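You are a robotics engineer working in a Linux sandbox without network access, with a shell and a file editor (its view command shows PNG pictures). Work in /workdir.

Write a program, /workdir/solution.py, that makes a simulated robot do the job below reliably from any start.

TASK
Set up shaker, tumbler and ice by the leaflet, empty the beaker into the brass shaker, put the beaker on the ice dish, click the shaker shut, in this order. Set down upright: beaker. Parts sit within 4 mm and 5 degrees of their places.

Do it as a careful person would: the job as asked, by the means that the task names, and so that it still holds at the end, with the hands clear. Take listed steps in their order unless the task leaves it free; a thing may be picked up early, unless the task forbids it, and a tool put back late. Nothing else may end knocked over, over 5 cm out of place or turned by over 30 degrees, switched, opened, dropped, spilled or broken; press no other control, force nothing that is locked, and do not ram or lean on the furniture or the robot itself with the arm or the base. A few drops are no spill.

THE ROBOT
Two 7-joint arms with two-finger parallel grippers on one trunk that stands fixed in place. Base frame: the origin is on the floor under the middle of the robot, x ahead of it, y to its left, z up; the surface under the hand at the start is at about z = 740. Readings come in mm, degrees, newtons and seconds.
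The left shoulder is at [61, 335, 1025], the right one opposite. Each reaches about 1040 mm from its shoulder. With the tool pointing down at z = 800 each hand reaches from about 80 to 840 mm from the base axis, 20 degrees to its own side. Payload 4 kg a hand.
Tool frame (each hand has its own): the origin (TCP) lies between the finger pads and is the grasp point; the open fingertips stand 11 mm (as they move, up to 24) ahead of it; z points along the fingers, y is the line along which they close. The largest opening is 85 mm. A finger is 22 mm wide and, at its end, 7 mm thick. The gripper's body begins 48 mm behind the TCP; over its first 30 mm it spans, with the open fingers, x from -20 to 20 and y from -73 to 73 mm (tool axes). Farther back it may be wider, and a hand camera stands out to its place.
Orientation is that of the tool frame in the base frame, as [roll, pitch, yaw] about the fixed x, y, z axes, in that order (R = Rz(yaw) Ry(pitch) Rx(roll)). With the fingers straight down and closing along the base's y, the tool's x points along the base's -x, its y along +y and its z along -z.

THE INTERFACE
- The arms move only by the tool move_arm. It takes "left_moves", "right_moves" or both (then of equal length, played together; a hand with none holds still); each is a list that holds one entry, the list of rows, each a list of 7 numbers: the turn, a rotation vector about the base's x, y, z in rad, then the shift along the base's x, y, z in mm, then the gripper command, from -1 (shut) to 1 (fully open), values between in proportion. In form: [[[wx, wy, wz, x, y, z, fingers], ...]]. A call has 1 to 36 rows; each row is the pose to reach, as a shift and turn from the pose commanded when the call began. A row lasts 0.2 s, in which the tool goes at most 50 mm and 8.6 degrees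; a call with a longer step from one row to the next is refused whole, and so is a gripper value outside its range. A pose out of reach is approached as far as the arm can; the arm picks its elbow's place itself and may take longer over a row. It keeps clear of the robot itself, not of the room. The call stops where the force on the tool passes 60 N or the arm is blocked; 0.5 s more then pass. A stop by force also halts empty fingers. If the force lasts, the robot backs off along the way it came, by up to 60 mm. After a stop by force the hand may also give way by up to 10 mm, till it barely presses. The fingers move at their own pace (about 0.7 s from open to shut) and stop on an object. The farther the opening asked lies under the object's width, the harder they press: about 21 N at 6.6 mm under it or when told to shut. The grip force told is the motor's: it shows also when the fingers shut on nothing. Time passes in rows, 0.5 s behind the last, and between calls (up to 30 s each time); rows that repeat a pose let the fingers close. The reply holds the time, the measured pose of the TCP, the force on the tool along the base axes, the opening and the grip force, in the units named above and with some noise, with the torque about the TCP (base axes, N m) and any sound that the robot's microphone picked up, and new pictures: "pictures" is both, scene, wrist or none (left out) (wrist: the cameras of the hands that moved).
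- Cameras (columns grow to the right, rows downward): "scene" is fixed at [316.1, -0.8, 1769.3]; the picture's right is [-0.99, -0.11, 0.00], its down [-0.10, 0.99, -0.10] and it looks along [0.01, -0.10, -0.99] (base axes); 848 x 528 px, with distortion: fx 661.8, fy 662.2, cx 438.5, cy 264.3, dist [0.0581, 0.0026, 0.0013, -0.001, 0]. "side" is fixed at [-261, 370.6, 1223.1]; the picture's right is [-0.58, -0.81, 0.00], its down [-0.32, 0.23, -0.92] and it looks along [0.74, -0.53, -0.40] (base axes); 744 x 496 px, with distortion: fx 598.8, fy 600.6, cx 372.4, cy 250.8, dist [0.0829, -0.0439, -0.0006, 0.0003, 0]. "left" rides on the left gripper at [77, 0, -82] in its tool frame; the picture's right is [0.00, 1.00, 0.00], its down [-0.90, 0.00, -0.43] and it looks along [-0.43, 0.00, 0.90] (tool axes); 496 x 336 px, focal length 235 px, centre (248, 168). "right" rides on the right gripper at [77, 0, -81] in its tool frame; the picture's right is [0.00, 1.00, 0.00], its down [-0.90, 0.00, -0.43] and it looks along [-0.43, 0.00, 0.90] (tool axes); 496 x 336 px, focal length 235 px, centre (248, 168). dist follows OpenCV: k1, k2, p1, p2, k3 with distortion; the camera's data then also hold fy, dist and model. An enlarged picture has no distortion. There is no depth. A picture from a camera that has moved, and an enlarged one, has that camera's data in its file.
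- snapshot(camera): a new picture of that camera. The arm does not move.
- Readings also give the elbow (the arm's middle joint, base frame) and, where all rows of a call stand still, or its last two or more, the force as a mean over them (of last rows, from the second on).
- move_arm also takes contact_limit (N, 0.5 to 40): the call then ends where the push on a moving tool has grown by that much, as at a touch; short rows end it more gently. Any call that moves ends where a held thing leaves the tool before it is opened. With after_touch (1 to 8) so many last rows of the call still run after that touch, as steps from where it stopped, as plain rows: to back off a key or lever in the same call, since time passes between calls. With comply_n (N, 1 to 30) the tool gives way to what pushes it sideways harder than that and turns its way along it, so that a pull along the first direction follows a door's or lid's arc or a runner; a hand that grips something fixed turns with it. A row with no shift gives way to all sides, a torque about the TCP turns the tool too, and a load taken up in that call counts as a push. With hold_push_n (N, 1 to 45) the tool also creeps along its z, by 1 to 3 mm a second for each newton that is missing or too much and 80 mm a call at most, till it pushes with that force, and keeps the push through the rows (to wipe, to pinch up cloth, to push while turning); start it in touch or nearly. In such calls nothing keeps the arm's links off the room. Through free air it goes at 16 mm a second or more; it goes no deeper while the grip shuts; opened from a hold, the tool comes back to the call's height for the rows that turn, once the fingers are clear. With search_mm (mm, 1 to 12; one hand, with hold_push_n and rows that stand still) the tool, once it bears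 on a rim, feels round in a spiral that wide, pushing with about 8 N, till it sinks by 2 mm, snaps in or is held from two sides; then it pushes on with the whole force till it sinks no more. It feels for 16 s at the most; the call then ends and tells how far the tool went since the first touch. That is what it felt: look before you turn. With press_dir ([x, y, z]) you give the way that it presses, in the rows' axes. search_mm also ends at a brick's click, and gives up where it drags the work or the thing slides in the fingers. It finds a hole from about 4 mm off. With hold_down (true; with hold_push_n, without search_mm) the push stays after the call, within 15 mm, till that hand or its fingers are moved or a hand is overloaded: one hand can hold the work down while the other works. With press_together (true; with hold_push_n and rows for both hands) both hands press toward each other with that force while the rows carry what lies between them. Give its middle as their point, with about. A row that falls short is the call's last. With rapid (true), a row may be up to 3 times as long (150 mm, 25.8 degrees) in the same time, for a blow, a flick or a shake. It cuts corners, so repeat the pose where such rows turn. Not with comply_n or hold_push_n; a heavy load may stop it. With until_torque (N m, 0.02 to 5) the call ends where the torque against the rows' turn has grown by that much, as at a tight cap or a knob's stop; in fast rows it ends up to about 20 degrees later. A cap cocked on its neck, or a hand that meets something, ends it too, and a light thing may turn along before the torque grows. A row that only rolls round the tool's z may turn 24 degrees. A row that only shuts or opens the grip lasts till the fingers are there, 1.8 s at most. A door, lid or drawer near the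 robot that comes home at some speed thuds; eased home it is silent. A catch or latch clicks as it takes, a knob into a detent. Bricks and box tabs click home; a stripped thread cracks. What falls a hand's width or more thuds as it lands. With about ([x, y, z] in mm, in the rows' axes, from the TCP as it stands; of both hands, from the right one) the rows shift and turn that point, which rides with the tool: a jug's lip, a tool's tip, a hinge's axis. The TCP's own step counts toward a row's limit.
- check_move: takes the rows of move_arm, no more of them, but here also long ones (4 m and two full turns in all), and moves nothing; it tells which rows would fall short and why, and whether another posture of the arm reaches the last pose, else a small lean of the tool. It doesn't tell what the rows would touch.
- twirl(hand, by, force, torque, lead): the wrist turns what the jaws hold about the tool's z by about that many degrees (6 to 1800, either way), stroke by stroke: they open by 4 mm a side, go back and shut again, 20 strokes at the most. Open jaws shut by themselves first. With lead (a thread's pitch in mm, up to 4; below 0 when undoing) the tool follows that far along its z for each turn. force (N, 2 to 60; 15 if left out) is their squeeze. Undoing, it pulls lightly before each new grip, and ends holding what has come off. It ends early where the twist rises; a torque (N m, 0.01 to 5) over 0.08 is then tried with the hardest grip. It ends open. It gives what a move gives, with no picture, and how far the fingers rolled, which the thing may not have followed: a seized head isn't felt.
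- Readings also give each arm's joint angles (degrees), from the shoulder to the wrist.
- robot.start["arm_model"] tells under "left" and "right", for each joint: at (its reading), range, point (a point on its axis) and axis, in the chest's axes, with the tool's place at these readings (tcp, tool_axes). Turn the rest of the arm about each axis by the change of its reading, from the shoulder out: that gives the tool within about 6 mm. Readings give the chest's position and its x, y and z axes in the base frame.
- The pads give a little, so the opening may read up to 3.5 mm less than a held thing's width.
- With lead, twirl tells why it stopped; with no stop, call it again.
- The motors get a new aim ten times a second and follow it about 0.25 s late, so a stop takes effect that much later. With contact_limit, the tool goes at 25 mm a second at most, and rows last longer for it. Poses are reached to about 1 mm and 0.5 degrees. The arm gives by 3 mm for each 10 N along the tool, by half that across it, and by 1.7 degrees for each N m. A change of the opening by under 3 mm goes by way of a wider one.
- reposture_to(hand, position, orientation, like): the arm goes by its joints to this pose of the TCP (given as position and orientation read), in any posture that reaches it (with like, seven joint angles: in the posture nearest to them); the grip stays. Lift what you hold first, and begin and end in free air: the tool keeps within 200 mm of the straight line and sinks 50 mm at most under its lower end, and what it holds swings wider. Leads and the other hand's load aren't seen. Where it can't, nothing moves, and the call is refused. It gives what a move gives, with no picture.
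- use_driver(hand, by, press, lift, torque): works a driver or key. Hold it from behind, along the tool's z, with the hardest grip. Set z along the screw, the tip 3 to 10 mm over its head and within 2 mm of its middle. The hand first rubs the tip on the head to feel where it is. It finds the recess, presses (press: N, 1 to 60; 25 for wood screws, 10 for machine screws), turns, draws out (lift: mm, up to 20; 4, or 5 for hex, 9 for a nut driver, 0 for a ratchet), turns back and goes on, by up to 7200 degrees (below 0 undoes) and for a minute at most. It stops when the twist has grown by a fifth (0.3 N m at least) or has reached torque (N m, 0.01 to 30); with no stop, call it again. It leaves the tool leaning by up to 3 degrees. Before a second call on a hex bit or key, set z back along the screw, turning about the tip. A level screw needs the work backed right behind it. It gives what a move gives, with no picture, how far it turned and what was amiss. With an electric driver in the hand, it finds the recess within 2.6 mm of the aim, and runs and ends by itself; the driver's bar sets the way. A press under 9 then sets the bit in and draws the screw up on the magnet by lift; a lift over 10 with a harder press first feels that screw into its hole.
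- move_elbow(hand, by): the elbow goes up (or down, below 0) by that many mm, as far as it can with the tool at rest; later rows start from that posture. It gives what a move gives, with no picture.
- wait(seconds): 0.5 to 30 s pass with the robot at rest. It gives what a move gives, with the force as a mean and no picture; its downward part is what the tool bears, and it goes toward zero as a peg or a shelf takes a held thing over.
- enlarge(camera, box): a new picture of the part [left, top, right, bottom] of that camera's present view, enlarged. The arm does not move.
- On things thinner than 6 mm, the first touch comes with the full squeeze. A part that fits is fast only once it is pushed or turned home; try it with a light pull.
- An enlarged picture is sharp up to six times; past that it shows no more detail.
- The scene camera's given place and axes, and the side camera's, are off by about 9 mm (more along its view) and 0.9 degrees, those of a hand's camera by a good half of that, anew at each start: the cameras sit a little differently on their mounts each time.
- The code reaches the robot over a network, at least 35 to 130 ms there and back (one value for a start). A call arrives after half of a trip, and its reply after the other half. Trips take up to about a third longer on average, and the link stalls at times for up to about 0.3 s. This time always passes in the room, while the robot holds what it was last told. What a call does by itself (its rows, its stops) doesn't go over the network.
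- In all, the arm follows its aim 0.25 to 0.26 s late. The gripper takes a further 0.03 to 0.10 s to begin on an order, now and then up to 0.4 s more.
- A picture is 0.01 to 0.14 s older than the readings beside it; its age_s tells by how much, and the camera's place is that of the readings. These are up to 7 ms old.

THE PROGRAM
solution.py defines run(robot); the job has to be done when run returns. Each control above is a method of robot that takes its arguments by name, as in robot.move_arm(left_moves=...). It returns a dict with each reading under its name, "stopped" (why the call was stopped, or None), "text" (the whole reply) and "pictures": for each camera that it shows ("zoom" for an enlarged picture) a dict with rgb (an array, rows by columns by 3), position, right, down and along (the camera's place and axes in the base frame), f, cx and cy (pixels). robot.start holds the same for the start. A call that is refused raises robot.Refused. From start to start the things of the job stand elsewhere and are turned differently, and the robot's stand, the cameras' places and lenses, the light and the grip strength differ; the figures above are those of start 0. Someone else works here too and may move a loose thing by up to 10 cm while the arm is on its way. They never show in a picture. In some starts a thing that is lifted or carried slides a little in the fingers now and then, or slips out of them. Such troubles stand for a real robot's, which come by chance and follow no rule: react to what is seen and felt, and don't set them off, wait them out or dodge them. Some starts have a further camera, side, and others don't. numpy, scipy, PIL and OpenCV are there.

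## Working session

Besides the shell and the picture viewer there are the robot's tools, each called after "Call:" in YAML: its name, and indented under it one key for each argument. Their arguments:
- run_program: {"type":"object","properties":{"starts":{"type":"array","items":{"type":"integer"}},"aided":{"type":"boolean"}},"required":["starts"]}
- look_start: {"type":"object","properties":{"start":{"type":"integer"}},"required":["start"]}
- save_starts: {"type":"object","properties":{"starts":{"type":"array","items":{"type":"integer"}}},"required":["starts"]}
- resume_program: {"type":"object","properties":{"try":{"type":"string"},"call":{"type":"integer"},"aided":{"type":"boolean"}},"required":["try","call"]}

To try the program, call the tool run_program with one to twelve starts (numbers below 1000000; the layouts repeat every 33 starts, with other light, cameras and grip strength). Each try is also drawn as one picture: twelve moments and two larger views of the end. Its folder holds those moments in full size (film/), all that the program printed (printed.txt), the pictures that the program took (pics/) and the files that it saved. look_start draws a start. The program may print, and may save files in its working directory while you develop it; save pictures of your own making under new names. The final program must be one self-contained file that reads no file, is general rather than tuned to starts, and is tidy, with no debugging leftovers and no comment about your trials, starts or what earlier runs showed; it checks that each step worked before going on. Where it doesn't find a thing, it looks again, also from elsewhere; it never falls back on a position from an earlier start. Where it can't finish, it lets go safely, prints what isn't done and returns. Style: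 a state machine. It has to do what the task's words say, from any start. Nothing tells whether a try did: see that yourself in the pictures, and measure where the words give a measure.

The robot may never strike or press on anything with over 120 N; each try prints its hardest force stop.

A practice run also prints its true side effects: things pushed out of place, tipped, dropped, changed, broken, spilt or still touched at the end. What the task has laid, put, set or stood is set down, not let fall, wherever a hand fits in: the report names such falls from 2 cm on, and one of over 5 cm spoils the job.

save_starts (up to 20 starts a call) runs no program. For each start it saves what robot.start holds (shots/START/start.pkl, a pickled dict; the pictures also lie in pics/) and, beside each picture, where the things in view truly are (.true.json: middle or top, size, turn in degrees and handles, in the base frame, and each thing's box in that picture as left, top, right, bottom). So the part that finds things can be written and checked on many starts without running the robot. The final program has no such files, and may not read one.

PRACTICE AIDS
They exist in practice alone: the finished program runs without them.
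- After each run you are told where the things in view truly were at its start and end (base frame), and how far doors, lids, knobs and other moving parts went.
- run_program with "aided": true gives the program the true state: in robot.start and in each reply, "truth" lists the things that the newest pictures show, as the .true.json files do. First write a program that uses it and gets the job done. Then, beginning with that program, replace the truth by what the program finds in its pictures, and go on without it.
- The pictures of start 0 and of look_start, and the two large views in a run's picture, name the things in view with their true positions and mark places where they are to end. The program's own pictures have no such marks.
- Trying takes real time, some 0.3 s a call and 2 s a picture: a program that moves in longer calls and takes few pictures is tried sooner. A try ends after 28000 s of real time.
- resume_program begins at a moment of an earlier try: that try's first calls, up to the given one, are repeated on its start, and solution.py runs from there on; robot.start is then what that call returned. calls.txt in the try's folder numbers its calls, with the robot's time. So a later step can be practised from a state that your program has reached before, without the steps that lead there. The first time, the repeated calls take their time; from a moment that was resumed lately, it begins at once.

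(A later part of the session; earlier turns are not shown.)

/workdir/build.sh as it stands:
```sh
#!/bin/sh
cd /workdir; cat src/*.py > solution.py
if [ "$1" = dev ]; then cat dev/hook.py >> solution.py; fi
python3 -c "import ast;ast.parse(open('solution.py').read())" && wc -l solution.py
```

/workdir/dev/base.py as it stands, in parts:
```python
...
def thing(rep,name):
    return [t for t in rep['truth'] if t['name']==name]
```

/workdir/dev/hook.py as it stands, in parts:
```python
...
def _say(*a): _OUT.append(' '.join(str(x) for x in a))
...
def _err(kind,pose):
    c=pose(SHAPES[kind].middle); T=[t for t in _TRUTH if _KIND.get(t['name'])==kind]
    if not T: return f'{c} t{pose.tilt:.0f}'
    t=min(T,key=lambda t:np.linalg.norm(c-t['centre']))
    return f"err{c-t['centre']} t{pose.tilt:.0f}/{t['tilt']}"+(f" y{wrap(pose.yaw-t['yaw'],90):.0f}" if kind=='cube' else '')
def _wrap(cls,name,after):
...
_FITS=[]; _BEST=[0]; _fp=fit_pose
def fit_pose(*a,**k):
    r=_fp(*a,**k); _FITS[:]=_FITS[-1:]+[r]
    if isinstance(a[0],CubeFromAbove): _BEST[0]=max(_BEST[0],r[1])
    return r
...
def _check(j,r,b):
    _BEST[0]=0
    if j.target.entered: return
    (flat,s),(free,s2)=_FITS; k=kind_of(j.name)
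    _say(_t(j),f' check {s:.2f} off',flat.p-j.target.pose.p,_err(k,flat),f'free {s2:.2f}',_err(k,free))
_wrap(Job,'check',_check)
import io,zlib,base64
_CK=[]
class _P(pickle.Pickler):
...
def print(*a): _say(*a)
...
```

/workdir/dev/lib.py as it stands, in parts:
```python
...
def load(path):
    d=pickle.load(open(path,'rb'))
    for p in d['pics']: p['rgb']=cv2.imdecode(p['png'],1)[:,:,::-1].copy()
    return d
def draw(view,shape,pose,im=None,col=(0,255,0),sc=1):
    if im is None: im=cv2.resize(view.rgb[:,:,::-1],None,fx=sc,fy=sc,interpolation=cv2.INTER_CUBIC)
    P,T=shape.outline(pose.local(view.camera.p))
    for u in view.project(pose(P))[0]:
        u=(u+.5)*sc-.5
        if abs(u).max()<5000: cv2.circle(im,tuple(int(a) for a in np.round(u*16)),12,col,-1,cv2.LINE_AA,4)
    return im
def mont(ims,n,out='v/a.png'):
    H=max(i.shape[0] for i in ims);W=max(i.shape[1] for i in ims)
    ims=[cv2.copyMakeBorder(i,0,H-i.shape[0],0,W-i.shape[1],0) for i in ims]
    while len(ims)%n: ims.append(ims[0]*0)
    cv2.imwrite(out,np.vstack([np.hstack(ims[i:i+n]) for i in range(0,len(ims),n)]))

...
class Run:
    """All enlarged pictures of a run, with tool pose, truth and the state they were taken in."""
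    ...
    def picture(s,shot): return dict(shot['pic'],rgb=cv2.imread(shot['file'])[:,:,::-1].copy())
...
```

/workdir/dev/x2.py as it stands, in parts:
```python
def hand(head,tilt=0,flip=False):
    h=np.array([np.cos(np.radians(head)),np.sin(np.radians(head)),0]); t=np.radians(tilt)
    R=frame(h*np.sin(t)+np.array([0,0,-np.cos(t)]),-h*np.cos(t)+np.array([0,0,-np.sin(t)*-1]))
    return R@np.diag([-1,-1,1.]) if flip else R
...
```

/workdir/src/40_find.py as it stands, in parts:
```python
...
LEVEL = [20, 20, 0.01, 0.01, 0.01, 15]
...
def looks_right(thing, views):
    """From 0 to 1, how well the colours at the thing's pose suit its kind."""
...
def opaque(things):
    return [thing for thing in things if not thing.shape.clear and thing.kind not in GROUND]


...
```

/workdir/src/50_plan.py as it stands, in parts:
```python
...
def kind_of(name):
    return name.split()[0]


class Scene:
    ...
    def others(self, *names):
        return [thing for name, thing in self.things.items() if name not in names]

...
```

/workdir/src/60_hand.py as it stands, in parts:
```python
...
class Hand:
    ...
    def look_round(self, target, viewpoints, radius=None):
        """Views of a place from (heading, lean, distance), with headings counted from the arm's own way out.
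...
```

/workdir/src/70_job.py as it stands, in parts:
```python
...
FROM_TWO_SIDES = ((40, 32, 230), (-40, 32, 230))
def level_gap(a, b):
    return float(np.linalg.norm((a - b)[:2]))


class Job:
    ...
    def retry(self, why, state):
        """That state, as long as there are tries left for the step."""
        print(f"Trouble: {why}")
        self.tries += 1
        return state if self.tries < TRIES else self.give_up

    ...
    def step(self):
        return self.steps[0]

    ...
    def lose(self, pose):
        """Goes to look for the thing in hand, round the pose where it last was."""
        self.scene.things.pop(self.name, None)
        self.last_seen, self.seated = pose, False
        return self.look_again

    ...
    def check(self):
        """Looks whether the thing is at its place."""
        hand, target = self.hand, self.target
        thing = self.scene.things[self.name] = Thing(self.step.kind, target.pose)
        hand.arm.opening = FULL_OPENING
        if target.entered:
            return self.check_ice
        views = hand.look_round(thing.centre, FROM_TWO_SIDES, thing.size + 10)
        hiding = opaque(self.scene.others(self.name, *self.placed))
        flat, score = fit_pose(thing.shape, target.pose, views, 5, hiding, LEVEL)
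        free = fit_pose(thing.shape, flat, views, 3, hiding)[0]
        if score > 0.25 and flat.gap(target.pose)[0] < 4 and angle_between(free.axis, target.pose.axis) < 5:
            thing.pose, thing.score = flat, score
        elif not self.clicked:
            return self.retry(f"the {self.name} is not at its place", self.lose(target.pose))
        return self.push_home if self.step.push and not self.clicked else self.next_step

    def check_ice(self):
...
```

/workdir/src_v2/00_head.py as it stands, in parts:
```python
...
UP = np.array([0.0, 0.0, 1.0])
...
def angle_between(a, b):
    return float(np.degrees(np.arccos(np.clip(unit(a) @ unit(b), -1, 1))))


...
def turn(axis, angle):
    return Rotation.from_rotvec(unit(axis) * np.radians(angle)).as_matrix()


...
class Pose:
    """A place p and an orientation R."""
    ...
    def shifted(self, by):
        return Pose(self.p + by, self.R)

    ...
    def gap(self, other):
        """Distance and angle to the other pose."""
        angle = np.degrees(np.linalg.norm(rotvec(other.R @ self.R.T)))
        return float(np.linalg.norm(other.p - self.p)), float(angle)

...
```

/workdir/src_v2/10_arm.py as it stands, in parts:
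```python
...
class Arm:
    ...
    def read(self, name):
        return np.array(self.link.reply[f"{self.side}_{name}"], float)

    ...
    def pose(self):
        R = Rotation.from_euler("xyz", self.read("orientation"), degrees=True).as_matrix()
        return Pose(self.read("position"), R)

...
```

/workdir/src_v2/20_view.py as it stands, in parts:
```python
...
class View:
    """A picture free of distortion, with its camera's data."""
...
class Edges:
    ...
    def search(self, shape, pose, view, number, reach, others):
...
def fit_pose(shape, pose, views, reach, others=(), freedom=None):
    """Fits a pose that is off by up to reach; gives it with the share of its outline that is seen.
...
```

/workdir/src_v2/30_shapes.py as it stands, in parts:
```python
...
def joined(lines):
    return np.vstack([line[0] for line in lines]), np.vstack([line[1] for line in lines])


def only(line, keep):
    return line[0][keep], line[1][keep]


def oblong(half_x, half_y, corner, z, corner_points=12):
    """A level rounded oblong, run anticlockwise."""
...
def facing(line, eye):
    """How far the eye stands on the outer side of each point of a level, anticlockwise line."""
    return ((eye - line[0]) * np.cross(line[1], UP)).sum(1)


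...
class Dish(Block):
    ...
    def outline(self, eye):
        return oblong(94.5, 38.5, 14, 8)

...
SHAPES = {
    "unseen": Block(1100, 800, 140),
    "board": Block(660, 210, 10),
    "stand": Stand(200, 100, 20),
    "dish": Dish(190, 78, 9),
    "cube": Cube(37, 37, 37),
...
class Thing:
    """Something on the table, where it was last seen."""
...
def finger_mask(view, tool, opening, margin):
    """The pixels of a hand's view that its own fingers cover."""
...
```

```bash
cd /workdir && cat > dev/t60.py <<'E'
import glob,re,sys,pickle,numpy as np
for f in sorted(glob.glob('runs/0[12][5-9]*/log.txt')+glob.glob('runs/0[23][0-4]*/log.txt')):
    L=open(f).read().splitlines()
    a=[i for i,l in enumerate(L) if l.startswith('Done: the ice dish')]; b=[i for i,l in enumerate(L) if l.startswith('Done: the beaker')]
    if not a or not b: continue
    g=lambda l:re.search(r'check ([\d.]+) off (\[.*?\]) err(\[.*?\])',l)
    d,k=g(L[a[0]-1]),g(L[b[0]-1])
    if not d or not k: continue
    held=[l for l in L[:b[0]] if ' held ' in l][-1]; down=[l for l in L[:b[0]] if ' down ' in l][-1]
    log=pickle.load(open(f.replace('txt','pkl'),'rb'))['log']; T={}
    for n,kk,r in log:
        if isinstance(r,dict):
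            t={x['name']:x for x in r.get('truth',[])}
            if 'beaker' in t and 'ice dish' in t: T=t
    print(f.split('/')[1],'dish',d.group(1),d.group(3),'beaker off',k.group(2),'err',k.group(3),'true',(np.array(T['beaker']['centre'])-T['ice dish']['centre'])[:2],re.search(r'fit err(\[.*?\])',held).group(1),re.search(r'down (\[.*?\]) head (\S+)',down).groups())
E
python3 dev/t60.py
```

```text
016_start23 dish 0.66 [-1.   0.4  0.5] beaker off [-1.3  1.2 -0. ] err [-1.3  0.6 -0.5] true [-1.  1.] [-0.4  1.7 -1.7] ('[-1.1  1.2 -1. ]', '70')
018_start36 dish 0.72 [-0.8  0.9  0.5] beaker off [-0.7  0.9  0. ] err [ 0.6  1.8 -0.3] true [-2.  0.] [ 0.4  1.  -0.9] ('[-0.4 -0.2 -0. ]', '240')
018_start41 dish 0.56 [-2.2 -1.1  0.5] beaker off [-0.6 -0.5  0. ] err [-1.8 -0.5 -0.4] true [-1. -1.] [-1.5  0.4 -0.7] ('[-0.2 -0.   0.4]', '248')
018_start49 dish 0.75 [-2.   0.4  0.5] beaker off [ 0.3 -0.8 -0. ] err [-0.7 -0.4 -0.4] true [-1.  0.] [-0.9  1.1 -0.2] ('[ 0.2 -0.1  0.2]', '257')
018_start50 dish 0.60 [ 0.7 -2.3  0.5] beaker off [-0.5 -1.1 -0. ] err [ 0.2 -1.3 -0.4] true [ 0. -2.] [ 0.1 -0.  -0.2] ('[-0.4 -0.1  0.1]', '249')
018_start55 dish 0.67 [ 0.1 -0.1  0.5] beaker off [-0.3  0.8 -0. ] err [ 0.8  0.7 -0.4] true [-1.  0.] [-0.1  0.1 -0.9] ('[-0.6 -0.3 -0.3]', '256')
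018_start59 dish 0.67 [0.8 0.9 0.5] beaker off [0.  1.6 0. ] err [-0.2  1.5 -0.3] true [1. 1.] [-0.1  0.1 -0.5] ('[0.1 0.6 0.1]', '255')
018_start62 dish 0.77 [ 0.5 -0.9  0.5] beaker off [ 0.3 -0.6 -0. ] err [ 0.8  0.4 -0.3] true [ 0. -2.] [ 1.1  0.4 -0.6] ('[ 0.9 -0.4  0.3]', '220')
018_start96 dish 0.79 [-0.7  0.3  0.5] beaker off [ 0.4 -0.8 -0. ] err [-1.3  0.5 -0.4] true [ 1. -1.] [-0.6  1.1 -0.1] ('[ 0.4 -0.2  0.3]', '-90')
025_start34 dish 0.80 [-1.8 -0.5  0.5] beaker off [-0.6 -0.1  0. ] err [-0.7  0.8 -0.3] true [0. 2.] [-0.4  0.6 -0.2] ('[-0.4 -0.3  0.3]', '255')
025_start35 dish 0.74 [ 1.4 -1.4  0.5] beaker off [-0.9 -1.  -0. ] err [ 0.6 -0.4 -0.3] true [ 0. -2.] [ 1.  -0.1  0. ] ('[-1.1 -0.7  0.1]', '225')
025_start37 dish 0.70 [-2.2 -0.2  0.5] beaker off [-0.  -2.5 -0. ] err [-1.6 -0.7 -0.3] true [0. 1.] [-2.2  1.  -0.5] ('[-0.2 -0.7  0.3]', '255')
025_start39 dish 0.79 [-0.9 -2.8  0.5] beaker off [ 0.6 -0.2  0. ] err [ 0.8 -1.  -0.3] true [-1. -2.] [ 0.1 -1.  -0.1] ('[0.4 0.1 1. ]', '252')
025_start40 dish 0.70 [-0.  -0.6  0.5] beaker off [ 1.  -1.7 -0. ] err [-1.   0.  -0.4] true [ 2. -2.] [-1.6  1.1 -2.2] ('[ 0.1 -1.1 -1.3]', '244')
025_start43 dish 0.69 [-0.4  0.4  0.5] beaker off [ 0.7 -0.6 -0. ] err [ 1.2  0.6 -0.4] true [-2.  2.] [1.  1.3 0.5] ('[0.3 0.1 0.6]', '255')
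025_start44 dish 0.71 [-1.4 -1.2  0.5] beaker off [ 0.  -0.5 -0. ] err [-0.9 -0.2 -0.3] true [1. 0.] [-1.4  0.5 -0.5] ('[-0.   0.2 -0.2]', '256')
025_start46 dish 0.63 [ 0.1 -0.3  0.5] beaker off [-0.5 -0.6 -0. ] err [ 0.6  0.1 -0.4] true [-1. -1.] [ 1.2  0.4 -0.4] ('[0.1 0.4 0.7]', '225')
027_start66 dish 0.81 [ 0.  -0.8  0.5] beaker off [ 1.1  0.2 -0. ] err [-0.9  0.5 -0.3] true [ 2. -1.] [-1.7 -0.2 -1.5] ('[ 0.4 -0.1 -0.4]', '225')
027_start69 dish 0.81 [-0.9 -2.1  0.5] beaker off [-0.8 -0.2 -0. ] err [ 0.4 -1.3 -0.3] true [-2. -1.] [-0.5 -0.5 -0.6] ('[-1.2  0.5 -0.3]', '255')
027_start71 dish 0.64 [-1.9  0.7  0.5] beaker off [ 0.  -0.1  0. ] err [ 0.2 -0.4 -0.3] true [-2.  1.] [ 0.5 -0.3  0.3] ('[ 0.2 -0.4  1. ]', '225')
027_start82 dish 0.53 [-1.7 33.8  0.5] beaker off [-0.4  0.   0. ] err [-0.1  0.9 -0.3] true [-2. 33.] [0.5 0.7 0.6] ('[0.4 0.4 0.5]', '32')
027_start88 dish 0.71 [-0.3 -1.2  0.5] beaker off [-0.2 -1.8  0. ] err [ 0.5 -1.1 -0.3] true [-1. -2.] [0.4 0.1 0.2] ('[-0.6 -1.   0.5]', '255')
027_start91 dish 0.69 [-1.7 -1.2  0.5] beaker off [-0.1 -1.1  0. ] err [ 1.2 -0.3 -0.3] true [-3. -2.] [0.7 0.6 1. ] ('[-0.  -0.2  1.3]', '240')
027_start95 dish 0.82 [-0.5 -0.3  0.5] beaker off [-0.4  0.9 -0. ] err [-0.9 -0.4 -0.3] true [0. 1.] [ 0.2 -0.  -0.5] ('[0.3 0.9 0.2]', '220')
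```

```bash
cd /workdir && cat > dev/t61.py <<'E'
from lib import *
import sys
D=[]
for name in sorted(os.listdir('runs')):
    if name[:3] not in ('016','018','020','021','025','027'): continue
    try:
        r=Run(name)
        S=[s for s in r.shots if s['state']=='check' and s['ck'][2]=='dish' and s['file']]
        if len(S)<2: continue
        S=S[-2:]
        T=[t for sh in S for t in sh['truth'] if t['name']=='ice dish'][0]
        D.append(dict(name=name,T=T,pics=[r.picture(s) for s in S],tools=[(s['tool'].p,s['tool'].R) for s in S],mount=(r.mount[S[0]['side']].p,r.mount[S[0]['side']].R),width=S[0]['width']))
    except Exception as e: print(name,repr(e))
pickle.dump(D,open('data/dish.pkl','wb')); print(len(D))
ims=[]
for d in D:
    if d['name'] in ('025_start39','027_start91'):
        for p in d['pics']:
            v=View(p,Pose(*d['mount'])); T=d['T']
            ims.append(draw(v,SHAPES['dish'],Pose([*T['centre'][:2],750],turn(UP,T['yaw'])),sc=1.6))
mont(ims,2)
E
python3 dev/t61.py
```

```text
016_start8 FileNotFoundError(2, 'No such file or directory')
23
```

View /workdir/v/a.png

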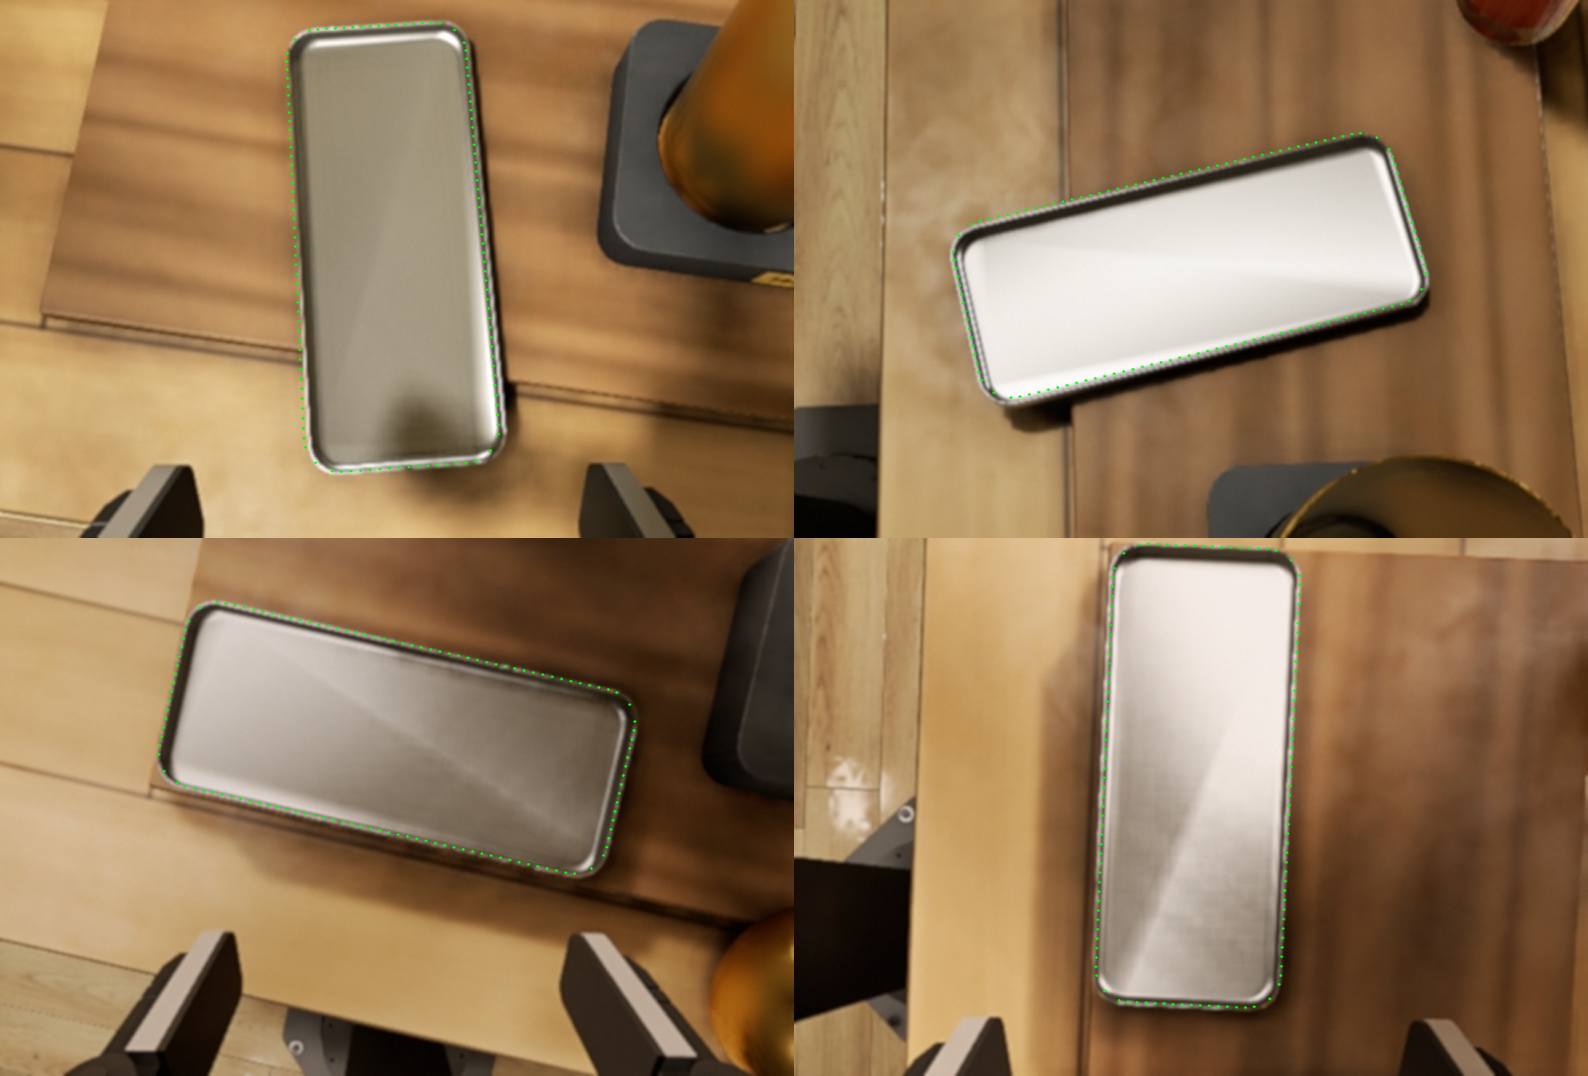

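```bash
cd /workdir && cat > dev/t62.py <<'E'
from lib import *
D=pickle.load(open('data/dish.pkl','rb'))
data=[]
for d in D:
    V=[]
    for p,t in zip(d['pics'],d['tools']):
        v=View(p,Pose(*d['mount'])); v.hidden=finger_mask(v,Pose(*t),d['width'],2.5); V.append(v)
    T=d['T']; data.append((V,Pose([*T['centre'][:2],T['centre'][2]-4],turn(UP,T['yaw']))))
class M(Dish):
    def __init__(s,f,c=0.04): super().__init__(190,78,9); s.f=f; s.contrast=c
    def outline(s,eye): return s.f(eye)
def far(l,eye): return only(l,facing(l,eye)<0)
def near(l,eye): return only(l,facing(l,eye)>0)
def test(name,f,c=0.04):
    rng=np.random.default_rng(1); E=[];S=[]
    for V,p in data:
        for k in range(2):
            q,s=fit_pose(M(f,c),p.shifted([*rng.normal(0,1.2,2),0]),V,5,freedom=LEVEL); E.append((q.p-p.p)[:2]); S.append(s)
    E=np.array(E); print(name,'mean',E.mean(0),'rms',np.sqrt((E**2).mean(0)),'max',np.linalg.norm(E,axis=1).max().round(1),'score',np.mean(S).round(2),flush=True)
o=lambda d,z:oblong(95+d,39+d,14+d,z)
for d,z in [(-.5,8),(0,8),(0,7),(.5,8),(.5,7),(0,6),(1,7),(-.5,7),(0,9)]: test((d,z),lambda e:o(d,z))
for d,z in [(0,8),(0,7),(.5,7)]:
  for d2,z2 in [(-2,8),(-2.5,8.5),(-3,4),(-4,4),(-5,4)]: test((d,z,d2,z2),lambda e:joined([o(d,z),o(d2,z2) if z2>5 else far(o(d2,z2),e)]))
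E
python3 dev/t62.py
```

```text
(-0.5, 8) mean [-0.66 -0.5 ] rms [1.21 1.11] max 2.9 score 0.72
(0, 8) mean [-0.38 -0.67] rms [1.1  1.11] max 3.4 score 0.68
(0, 7) mean [-0.36 -0.58] rms [0.91 1.11] max 2.7 score 0.69
(0.5, 8) mean [-0.31 -0.49] rms [1.24 1.11] max 5.0 score 0.64
(0.5, 7) mean [-0.27 -0.53] rms [1.12 1.06] max 4.3 score 0.67
(0, 6) mean [-0.28 -0.21] rms [1.2  1.17] max 5.0 score 0.68
(1, 7) mean [-0.24 -0.85] rms [1.21 1.35] max 4.8 score 0.58
(-0.5, 7) mean [-0.43 -0.1 ] rms [1.09 0.94] max 2.5 score 0.69
(0, 9) mean [-0.48 -0.62] rms [1.21 1.2 ] max 5.0 score 0.63
(0, 8, -2, 8) mean [-0.4  -0.27] rms [1.02 0.98] max 2.8 score 0.59
(0, 8, -2.5, 8.5) mean [-0.37 -0.38] rms [1.01 1.07] max 3.3 score 0.62
(0, 8, -3, 4) mean [ 0.21 -0.77] rms [0.91 1.17] max 3.0 score 0.66
(0, 8, -4, 4) mean [-0.34 -0.36] rms [1.19 1.11] max 3.4 score 0.56
(0, 8, -5, 4) mean [-0.56 -0.39] rms [1.21 0.93] max 3.7 score 0.52
(0, 7, -2, 8) mean [-0.31 -0.01] rms [1.15 0.93] max 2.3 score 0.6
(0, 7, -2.5, 8.5) mean [-0.32 -0.18] rms [0.93 0.97] max 2.4 score 0.62
(0, 7, -3, 4) mean [ 0.37 -0.72] rms [0.91 1.14] max 3.0 score 0.67
(0, 7, -4, 4) mean [-0.03 -0.09] rms [1.16 1.07] max 2.9 score 0.58
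(0, 7, -5, 4) mean [-0.41 -0.18] rms [1.08 0.99] max 2.7 score 0.53
(0.5, 7, -2, 8) mean [-0.21 -0.08] rms [0.97 1.  ] max 2.8 score 0.62
(0.5, 7, -2.5, 8.5) mean [-0.24 -0.31] rms [0.97 0.99] max 3.0 score 0.63
(0.5, 7, -3, 4) mean [ 0.27 -0.74] rms [0.92 1.15] max 3.0 score 0.66
(0.5, 7, -4, 4) mean [-0.14 -0.22] rms [1.14 1.08] max 3.2 score 0.57
(0.5, 7, -5, 4) mean [-0.38 -0.21] rms [1.17 0.94] max 2.8 score 0.54
```

```bash
cd /workdir && python3 - <<'E'
def sub(f,a,b):
    s=open(f).read(); assert s.count(a)==1,(f,a,s.count(a)); open(f,'w').write(s.replace(a,b))
sub('src/30_shapes.py',"return oblong(94.5, 38.5, 14, 8)","return oblong(94.7, 38.7, 14, 7.3)")
F='src/70_job.py'
sub(F,'''        views = hand.look_round(thing.centre, FROM_TWO_SIDES, thing.size + 10)
        hiding = opaque(self.scene.others(self.name, *self.placed))
        flat, score = fit_pose(thing.shape, target.pose, views, 5, hiding, LEVEL)
        free = fit_pose(thing.shape, flat, views, 3, hiding)[0]
        if score > 0.25 and flat.gap(target.pose)[0] < 4 and angle_between(free.axis, target.pose.axis) < 5:
            thing.pose, thing.score = flat, score
        elif not self.clicked:
            return self.retry(f"the {self.name} is not at its place", self.lose(target.pose))
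        return self.push_home if self.step.push and not self.clicked else self.next_step
''','''        with_dish = "dish" in (self.step.kind, self.step.base)
        views = hand.look_round(thing.centre, FROM_TWO_SIDES, 125 if with_dish else thing.size + 10)
        hiding = opaque(self.scene.others(self.name, *self.placed))
        flat, score = fit_pose(thing.shape, target.pose, views, 5, hiding, LEVEL)
        free = fit_pose(thing.shape, flat, views, 3, hiding)[0]
        off = flat.gap(target.pose)[0]
        if with_dish and self.tries < 3:
            off = self.off_the_dish(flat, views)
        if score > 0.25 and off < 4 and angle_between(free.axis, target.pose.axis) < 5:
            thing.pose, thing.score = flat, score
        elif not self.clicked:
            return self.retry(f"the {self.name} is not at its place", self.lose(target.pose))
        return self.push_home if self.step.push and not self.clicked else self.next_step

    def off_the_dish(self, pose, views):
        """How far the pose may be from the middle of the dish in the same views; a dish that has gone is forgotten."""
        dish = self.scene.things.pop("dish")
        seen = Thing("dish", *fit_pose(dish.shape, dish.pose, views, 5, opaque(self.scene.others()), LEVEL))
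        if seen.score * looks_right(seen, views) < 0.25:
            return np.inf
        dish.pose, self.scene.things["dish"] = seen.pose, dish
        return level_gap(pose.p, seen.pose.p) + 0.8
''')
E
sed -n '/def check(self)/,/def check_ice/p' src/70_job.py | head -12; cat dev/sum.py; ./build.sh dev
```

```text
    def check(self):
        """Looks whether the thing is at its place."""
        hand, target = self.hand, self.target
        thing = self.scene.things[self.name] = Thing(self.step.kind, target.pose)
        hand.arm.opening = FULL_OPENING
        if target.entered:
            return self.check_ice
        with_dish = "dish" in (self.step.kind, self.step.base)
        views = hand.look_round(thing.centre, FROM_TWO_SIDES, 125 if with_dish else thing.size + 10)
        hiding = opaque(self.scene.others(self.name, *self.placed))
        flat, score = fit_pose(thing.shape, target.pose, views, 5, hiding, LEVEL)
        free = fit_pose(thing.shape, flat, views, 3, hiding)[0]
import sys,re,glob
for d in sorted(glob.glob(f'/workdir/runs/{sys.argv[1]}_start*')):
    try: L=open(d+'/log.txt').read().splitlines()
    except: print(d,'no log'); continue
    out=[];cur=None;miss=0
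    for l in L:
        m=re.search(r'choose (\w+)( \d)? (l|r)',l)
        if m: cur=m.group(1)[:3]+'-'+m.group(3)
        m=re.search(r'miss (\d+)',l)
        if m: miss=max(miss,int(m.group(1)))
        if l.startswith('Done'):
            if miss: out.append(f'{cur}:{miss}')
            miss=0
    hov=[float(x) for l in L for x in re.findall(r'hover (\d\.\d+)',l)]; held=[float(x) for l in L for x in re.findall(r'held (\d\.\d+)',l)]; ck=[float(x) for l in L for x in re.findall(r'check (\d\.\d+)',l)]
    print(d.split('/')[-1],'miss',out,'repost',sum('reposture ' in l for l in L),'refused',sum('REFUSED' in l for l in L),'chk',sum('check:' in l for l in L),'min hover',min(hov or [0]),'held',min(held or [0]),'check',min(ck or [0]),'stock',sum('stock' in l for l in L))
2212 solution.py
```

```bash
cd /workdir && python3 - <<'E'
s=open('dev/hook.py').read()
s=s.replace("_FITS[:]=_FITS[-1:]+[r]","_FITS[:]=_FITS[-2:]+[r]")
s=s.replace("""    (flat,s),(free,s2)=_FITS; k=kind_of(j.name)
""","""    wd='dish' in (j.step.kind,j.step.base) and _WD[0]; _WD[0]=False
    (flat,s),(free,s2)=_FITS[:2] if wd else _FITS[1:]; k=kind_of(j.name)
    if wd: _say(f'     dish {_FITS[2][1]:.2f}',_err('dish',_FITS[2][0]),'rel',(flat.p-_FITS[2][0].p)[:2])
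""")
s=s.replace("_wrap(Job,'check',_check)","_wrap(Job,'check',_check)\n_WD=[False]\n_wrap(Job,'off_the_dish',lambda j,r,b,*a:_WD.__setitem__(0,True))")
open('dev/hook.py','w').write(s)
E
cat > dev/tr.py <<'E'
"""tr.py RUN [before after]: log lines round each Trouble"""
import sys,glob
b,a=(int(x) for x in sys.argv[2:4]) if len(sys.argv)>2 else (3,2)
for f in sorted(glob.glob(f'/workdir/runs/{sys.argv[1]}*/log.txt')):
    L=[l for l in open(f).read().splitlines() if not l.startswith(('   check:','   reposture','calib'))]
    keep=sorted({k for i,l in enumerate(L) if l.startswith(('Trouble','Traceback','Not')) for k in range(max(0,i-b),min(len(L),i+a+1))})
    if keep: print('==',f.split('/')[-2])
    for k in keep: print(L[k][:60] if ' stock ' in L[k] else L[k][:170])
E
./build.sh dev
```

```text
2216 solution.py
```

Call:
run_program:
  starts: [98,82,99,129,102,104,124,128]
  aided: true

```text
start 98: the program ran to its end; ended at 637 s after 426 calls; force stops 0; side effects: none; picture: runs/028_start98/film.png
truly, at the start (base frame, mm): brass shaker middle [723.0, 69.0, 777.0], turned 89.0 degrees; low tumbler middle [648.0, -182.0, 781.0], turned -135.0 degrees; big ice cube middle [455.0, 170.0, 772.0], turned -3.0 degrees; big ice cube middle [455.0, 108.0, 772.0], turned 4.0 degrees; big ice cube middle [455.0, 46.0, 772.0], turned -1.0 degrees; beaker middle [615.0, 245.0, 796.0], turned 65.0 degrees; ice dish middle [455.0, 108.0, 754.0], turned -90.0 degrees; strainer insert middle [395.0, -173.0, 760.0], turned -13.0 degrees; domed shaker lid middle [604.0, -337.0, 779.0], turned -80.0 degrees; shaker cap middle [435.0, -393.0, 762.0], turned 24.0 degrees; slate stand middle [518.0, -120.0, 760.0], turned -90.0 degrees; shaker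 board middle [518.0, -120.0, 745.0], turned -90.0 degrees
truly, at the end (base frame, mm): brass shaker middle [520.0, -72.0, 817.0], turned 40.0 degrees; low tumbler middle [518.0, -173.0, 794.0], turned -129.0 degrees; big ice cube middle [519.0, -72.0, 780.0], turned 0.0 degrees; big ice cube middle [520.0, -72.0, 817.0], turned 0.0 degrees; big ice cube middle [518.0, -171.0, 784.0], turned 0.0 degrees; beaker middle [455.0, 107.0, 810.0], turned 35.0 degrees; ice dish middle [455.0, 108.0, 754.0], turned -90.0 degrees; strainer insert middle [520.0, -72.0, 882.0], turned -14.0 degrees; domed shaker lid middle [520.0, -72.0, 896.0], turned -81.0 degrees; shaker cap middle [520.0, -72.0, 919.0], turned 25.0 degrees
Trouble: there is no room to handle the shaker
Trouble: there is no clear way
Trouble: there is no clear way
Trouble: there is no clear way
The job is done. real 1025 mem 354

start 82: the program ran to its end; ended at 530 s after 369 calls; force stops 0; side effects: none; picture: runs/028_start82/film.png
truly, at the start (base frame, mm): brass shaker middle [684.0, -87.0, 777.0], turned -98.0 degrees; low tumbler middle [656.0, -154.0, 781.0], turned 171.0 degrees; big ice cube middle [455.0, 170.0, 768.0], turned -3.0 degrees; big ice cube middle [455.0, 108.0, 768.0], turned 4.0 degrees; big ice cube middle [455.0, 46.0, 768.0], turned -1.0 degrees; beaker middle [607.0, 174.0, 806.0], turned -176.0 degrees; ice dish middle [522.0, 77.0, 754.0], turned -88.0 degrees; strainer insert middle [483.0, -493.0, 753.0], turned 28.0 degrees; domed shaker lid middle [389.0, -141.0, 776.0], turned -84.0 degrees; shaker cap middle [657.0, -350.0, 752.0], turned 23.0 degrees; slate stand middle [518.0, -120.0, 760.0], turned -90.0 degrees
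truly, at the end (base frame, mm): brass shaker middle [518.0, -72.0, 817.0], turned -70.0 degrees; low tumbler middle [517.0, -174.0, 794.0], turned 162.0 degrees; big ice cube middle [518.0, -175.0, 784.0], turned 0.0 degrees; big ice cube middle [518.0, -72.0, 817.0], turned 1.0 degrees; big ice cube middle [517.0, -74.0, 780.0], turned 0.0 degrees; beaker middle [523.0, 77.0, 810.0], turned -174.0 degrees; ice dish middle [522.0, 77.0, 754.0], turned -88.0 degrees; strainer insert middle [518.0, -72.0, 882.0], turned 28.0 degrees; domed shaker lid middle [518.0, -72.0, 896.0], turned -84.0 degrees; shaker cap middle [518.0, -72.0, 919.0], turned 24.0 degrees
Trouble: the fingers do not hold the strainer as they should
The job is done. real 853 mem 355

start 99: the program ran to its end; ended at 590 s after 379 calls; force stops 0; side effects: none; picture: runs/028_start99/film.png
truly, at the start (base frame, mm): brass shaker middle [547.0, -8.0, 798.0], turned 24.0 degrees; low tumbler middle [433.0, -392.0, 786.0], turned -104.0 degrees; big ice cube middle [305.0, 170.0, 772.0], turned -3.0 degrees; big ice cube middle [305.0, 108.0, 772.0], turned 4.0 degrees; big ice cube middle [305.0, 46.0, 772.0], turned -1.0 degrees; beaker middle [454.0, 150.0, 806.0], turned -16.0 degrees; ice dish middle [305.0, 108.0, 754.0], turned -90.0 degrees; strainer insert middle [497.0, -149.0, 759.0], turned 28.0 degrees; domed shaker lid middle [316.0, -300.0, 779.0], turned -90.0 degrees; shaker cap middle [214.0, -158.0, 752.0], turned 29.0 degrees; slate stand middle [368.0, -120.0, 760.0], turned -90.0 degrees; shaker board middle [368.0, -120.0, 745.0], turned -90.0 degrees
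truly, at the end (base frame, mm): brass shaker middle [370.0, -72.0, 817.0], turned 124.0 degrees; low tumbler middle [368.0, -172.0, 794.0], turned -116.0 degrees; big ice cube middle [368.0, -172.0, 784.0], turned 0.0 degrees; big ice cube middle [370.0, -71.0, 817.0], turned 0.0 degrees; big ice cube middle [370.0, -73.0, 780.0], turned 0.0 degrees; beaker middle [303.0, 107.0, 810.0], turned -32.0 degrees; ice dish middle [305.0, 108.0, 754.0], turned -90.0 degrees; strainer insert middle [370.0, -72.0, 882.0], turned 30.0 degrees; domed shaker lid middle [370.0, -72.0, 896.0], turned -89.0 degrees; shaker cap middle [370.0, -72.0, 919.0], turned 27.0 degrees
Trouble: the tumbler is not where it was
The job is done. real 940 mem 355

start 129: the program ran to its end; ended at 547 s after 372 calls; force stops 0; side effects: none; picture: runs/028_start129/film.png
truly, at the start (base frame, mm): brass shaker middle [799.0, 102.0, 796.0], turned 87.0 degrees; low tumbler middle [748.0, -45.0, 781.0], turned 164.0 degrees; big ice cube middle [555.0, 270.0, 772.0], turned -3.0 degrees; big ice cube middle [555.0, 208.0, 772.0], turned 4.0 degrees; big ice cube middle [555.0, 146.0, 772.0], turned -1.0 degrees; beaker middle [716.0, 275.0, 806.0], turned 79.0 degrees; ice dish middle [555.0, 208.0, 754.0], turned -90.0 degrees; strainer insert middle [760.0, -289.0, 754.0], turned 161.0 degrees; domed shaker lid middle [480.0, -304.0, 775.0], turned -103.0 degrees; shaker cap middle [645.0, -392.0, 752.0], turned -87.0 degrees; slate stand middle [618.0, -20.0, 760.0], turned -90.0 degrees; shaker board middle [618.0, -20.0, 745.0], turned -90.0 degrees
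truly, at the end (base frame, mm): brass shaker middle [620.0, 28.0, 817.0], turned 92.0 degrees; low tumbler middle [617.0, -74.0, 794.0], turned -162.0 degrees; big ice cube middle [624.0, 26.0, 780.0], turned 0.0 degrees; big ice cube middle [623.0, 26.0, 817.0], turned 0.0 degrees; big ice cube middle [617.0, -73.0, 784.0], turned 0.0 degrees; beaker middle [558.0, 207.0, 810.0], turned 63.0 degrees; ice dish middle [555.0, 208.0, 754.0], turned -90.0 degrees; strainer insert middle [620.0, 28.0, 882.0], turned 172.0 degrees; domed shaker lid middle [620.0, 28.0, 896.0], turned -120.0 degrees; shaker cap middle [620.0, 28.0, 919.0], turned -86.0 degrees
Trouble: the tumbler is not where it was
Trouble: stopped in row 4 (right hand): the held thing left the tool; 
The job is done. real 850 mem 354

start 102: the program ran to its end; ended at 668 s after 448 calls; force stops 0; side effects: none; picture: runs/028_start102/film.png
truly, at the start (base frame, mm): brass shaker middle [645.0, 126.0, 777.0], turned -90.0 degrees; low tumbler middle [594.0, -229.0, 782.0], turned 24.0 degrees; big ice cube middle [405.0, 220.0, 772.0], turned -3.0 degrees; big ice cube middle [405.0, 158.0, 772.0], turned 4.0 degrees; big ice cube middle [405.0, 96.0, 772.0], turned -1.0 degrees; beaker middle [496.0, 235.0, 806.0], turned -109.0 degrees; ice dish middle [405.0, 158.0, 754.0], turned -90.0 degrees; strainer insert middle [522.0, -392.0, 763.0], turned 104.0 degrees; domed shaker lid middle [326.0, -160.0, 774.0], turned 54.0 degrees; shaker cap middle [350.0, -333.0, 758.0], turned -36.0 degrees; slate stand middle [468.0, -70.0, 760.0], turned -90.0 degrees; shaker board middle [468.0, -70.0, 745.0], turned -90.0 degrees
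truly, at the end (base frame, mm): brass shaker middle [467.0, -23.0, 817.0], turned 90.0 degrees; low tumbler middle [469.0, -125.0, 794.0], turned 10.0 degrees; big ice cube middle [470.0, -125.0, 784.0], turned 93.0 degrees; big ice cube middle [467.0, -23.0, 817.0], turned 0.0 degrees; big ice cube middle [466.0, -22.0, 780.0], turned -1.0 degrees; beaker middle [403.0, 156.0, 810.0], turned -115.0 degrees; ice dish middle [405.0, 158.0, 754.0], turned -90.0 degrees; strainer insert middle [467.0, -23.0, 882.0], turned 105.0 degrees; domed shaker lid middle [467.0, -23.0, 896.0], turned 56.0 degrees; shaker cap middle [467.0, -23.0, 919.0], turned -35.0 degrees
Trouble: the beaker is not at its place
Trouble: there is no room to set the strainer down
The job is done. real 1053 mem 355

start 104: the program ran to its end; ended at 535 s after 352 calls; force stops 0; side effects: none; picture: runs/028_start104/film.png
truly, at the start (base frame, mm): brass shaker middle [619.0, 143.0, 777.0], turned 106.0 degrees; low tumbler middle [573.0, -270.0, 776.0], turned 57.0 degrees; big ice cube middle [355.0, 220.0, 772.0], turned -3.0 degrees; big ice cube middle [355.0, 158.0, 772.0], turned 4.0 degrees; big ice cube middle [355.0, 96.0, 772.0], turned -1.0 degrees; beaker middle [487.0, 258.0, 806.0], turned -175.0 degrees; ice dish middle [355.0, 158.0, 754.0], turned -90.0 degrees; strainer insert middle [543.0, -412.0, 759.0], turned 43.0 degrees; domed shaker lid middle [544.0, -157.0, 776.0], turned -99.0 degrees; shaker cap middle [414.0, -399.0, 762.0], turned 38.0 degrees; slate stand middle [418.0, -70.0, 760.0], turned -90.0 degrees; shaker board middle [418.0, -70.0, 745.0], turned -90.0 degrees; leaflet middle [742.0, -122.0, 873.0], turned -88.0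 degrees
truly, at the end (base frame, mm): brass shaker middle [419.0, -21.0, 817.0], turned 34.0 degrees; low tumbler middle [417.0, -124.0, 794.0], turned 57.0 degrees; big ice cube middle [417.0, -124.0, 784.0], turned 0.0 degrees; big ice cube middle [419.0, -21.0, 817.0], turned 0.0 degrees; big ice cube middle [419.0, -21.0, 780.0], turned -1.0 degrees; beaker middle [353.0, 158.0, 810.0], turned 155.0 degrees; ice dish middle [355.0, 158.0, 754.0], turned -90.0 degrees; strainer insert middle [420.0, -20.0, 882.0], turned 65.0 degrees; domed shaker lid middle [419.0, -21.0, 896.0], turned -101.0 degrees; shaker cap middle [419.0, -21.0, 919.0], turned 38.0 degrees
The job is done. real 904 mem 355

start 124: the program ran to its end; ended at 543 s after 336 calls; force stops 0; side effects: none; picture: runs/028_start124/film.png
truly, at the start (base frame, mm): brass shaker middle [634.0, -19.0, 777.0], turned 84.0 degrees; low tumbler middle [421.0, -274.0, 786.0], turned -10.0 degrees; big ice cube middle [405.0, 170.0, 772.0], turned -3.0 degrees; big ice cube middle [405.0, 108.0, 772.0], turned 4.0 degrees; big ice cube middle [405.0, 46.0, 772.0], turned -1.0 degrees; beaker middle [607.0, 189.0, 796.0], turned 149.0 degrees; ice dish middle [405.0, 108.0, 754.0], turned -90.0 degrees; strainer insert middle [550.0, -459.0, 762.0], turned 50.0 degrees; domed shaker lid middle [334.0, -95.0, 775.0], turned -10.0 degrees; shaker cap middle [610.0, -202.0, 752.0], turned -74.0 degrees; slate stand middle [468.0, -120.0, 760.0], turned -90.0 degrees; shaker board middle [468.0, -120.0, 745.0], turned -90.0 degrees
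truly, at the end (base frame, mm): brass shaker middle [469.0, -72.0, 817.0], turned -125.0 degrees; low tumbler middle [468.0, -173.0, 794.0], turned -10.0 degrees; big ice cube middle [469.0, -173.0, 784.0], turned 0.0 degrees; big ice cube middle [470.0, -70.0, 817.0], turned -1.0 degrees; big ice cube middle [469.0, -72.0, 780.0], turned -1.0 degrees; beaker middle [402.0, 108.0, 810.0], turned 135.0 degrees; ice dish middle [405.0, 108.0, 754.0], turned -90.0 degrees; strainer insert middle [469.0, -73.0, 882.0], turned 60.0 degrees; domed shaker lid middle [469.0, -72.0, 896.0], turned -9.0 degrees; shaker cap middle [469.0, -72.0, 919.0], turned -76.0 degrees
The job is done. real 894 mem 355

start 128: the program ran to its end; ended at 542 s after 348 calls; force stops 0; side effects: none; picture: runs/028_start128/film.png
truly, at the start (base frame, mm): brass shaker middle [612.0, 2.0, 777.0], turned 116.0 degrees; low tumbler middle [516.0, -258.0, 786.0], turned 176.0 degrees; big ice cube middle [356.0, 124.0, 768.0], turned 2.0 degrees; big ice cube middle [358.0, 84.0, 768.0], turned -8.0 degrees; big ice cube middle [363.0, 25.0, 772.0], turned -31.0 degrees; beaker middle [512.0, 153.0, 806.0], turned 148.0 degrees; ice dish middle [342.0, 18.0, 754.0], turned -5.0 degrees; strainer insert middle [453.0, -515.0, 760.0], turned -106.0 degrees; domed shaker lid middle [280.0, -324.0, 775.0], turned 82.0 degrees; shaker cap middle [296.0, -225.0, 758.0], turned -147.0 degrees; slate stand middle [418.0, -170.0, 760.0], turned -90.0 degrees; shaker board middle [418.0, -170.0, 745.0], turned -90.0 degrees
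truly, at the end (base frame, mm): brass shaker middle [417.0, -124.0, 817.0], turned 48.0 degrees; low tumbler middle [417.0, -223.0, 794.0], turned 131.0 degrees; big ice cube middle [416.0, -123.0, 817.0], turned 0.0 degrees; big ice cube middle [417.0, -223.0, 784.0], turned 0.0 degrees; big ice cube middle [416.0, -123.0, 780.0], turned 0.0 degrees; beaker middle [341.0, 18.0, 810.0], turned 126.0 degrees; ice dish middle [342.0, 18.0, 754.0], turned -5.0 degrees; strainer insert middle [417.0, -124.0, 882.0], turned -114.0 degrees; domed shaker lid middle [417.0, -124.0, 896.0], turned 81.0 degrees; shaker cap middle [417.0, -124.0, 919.0], turned 171.0 degrees
The job is done. real 874 mem 355
```

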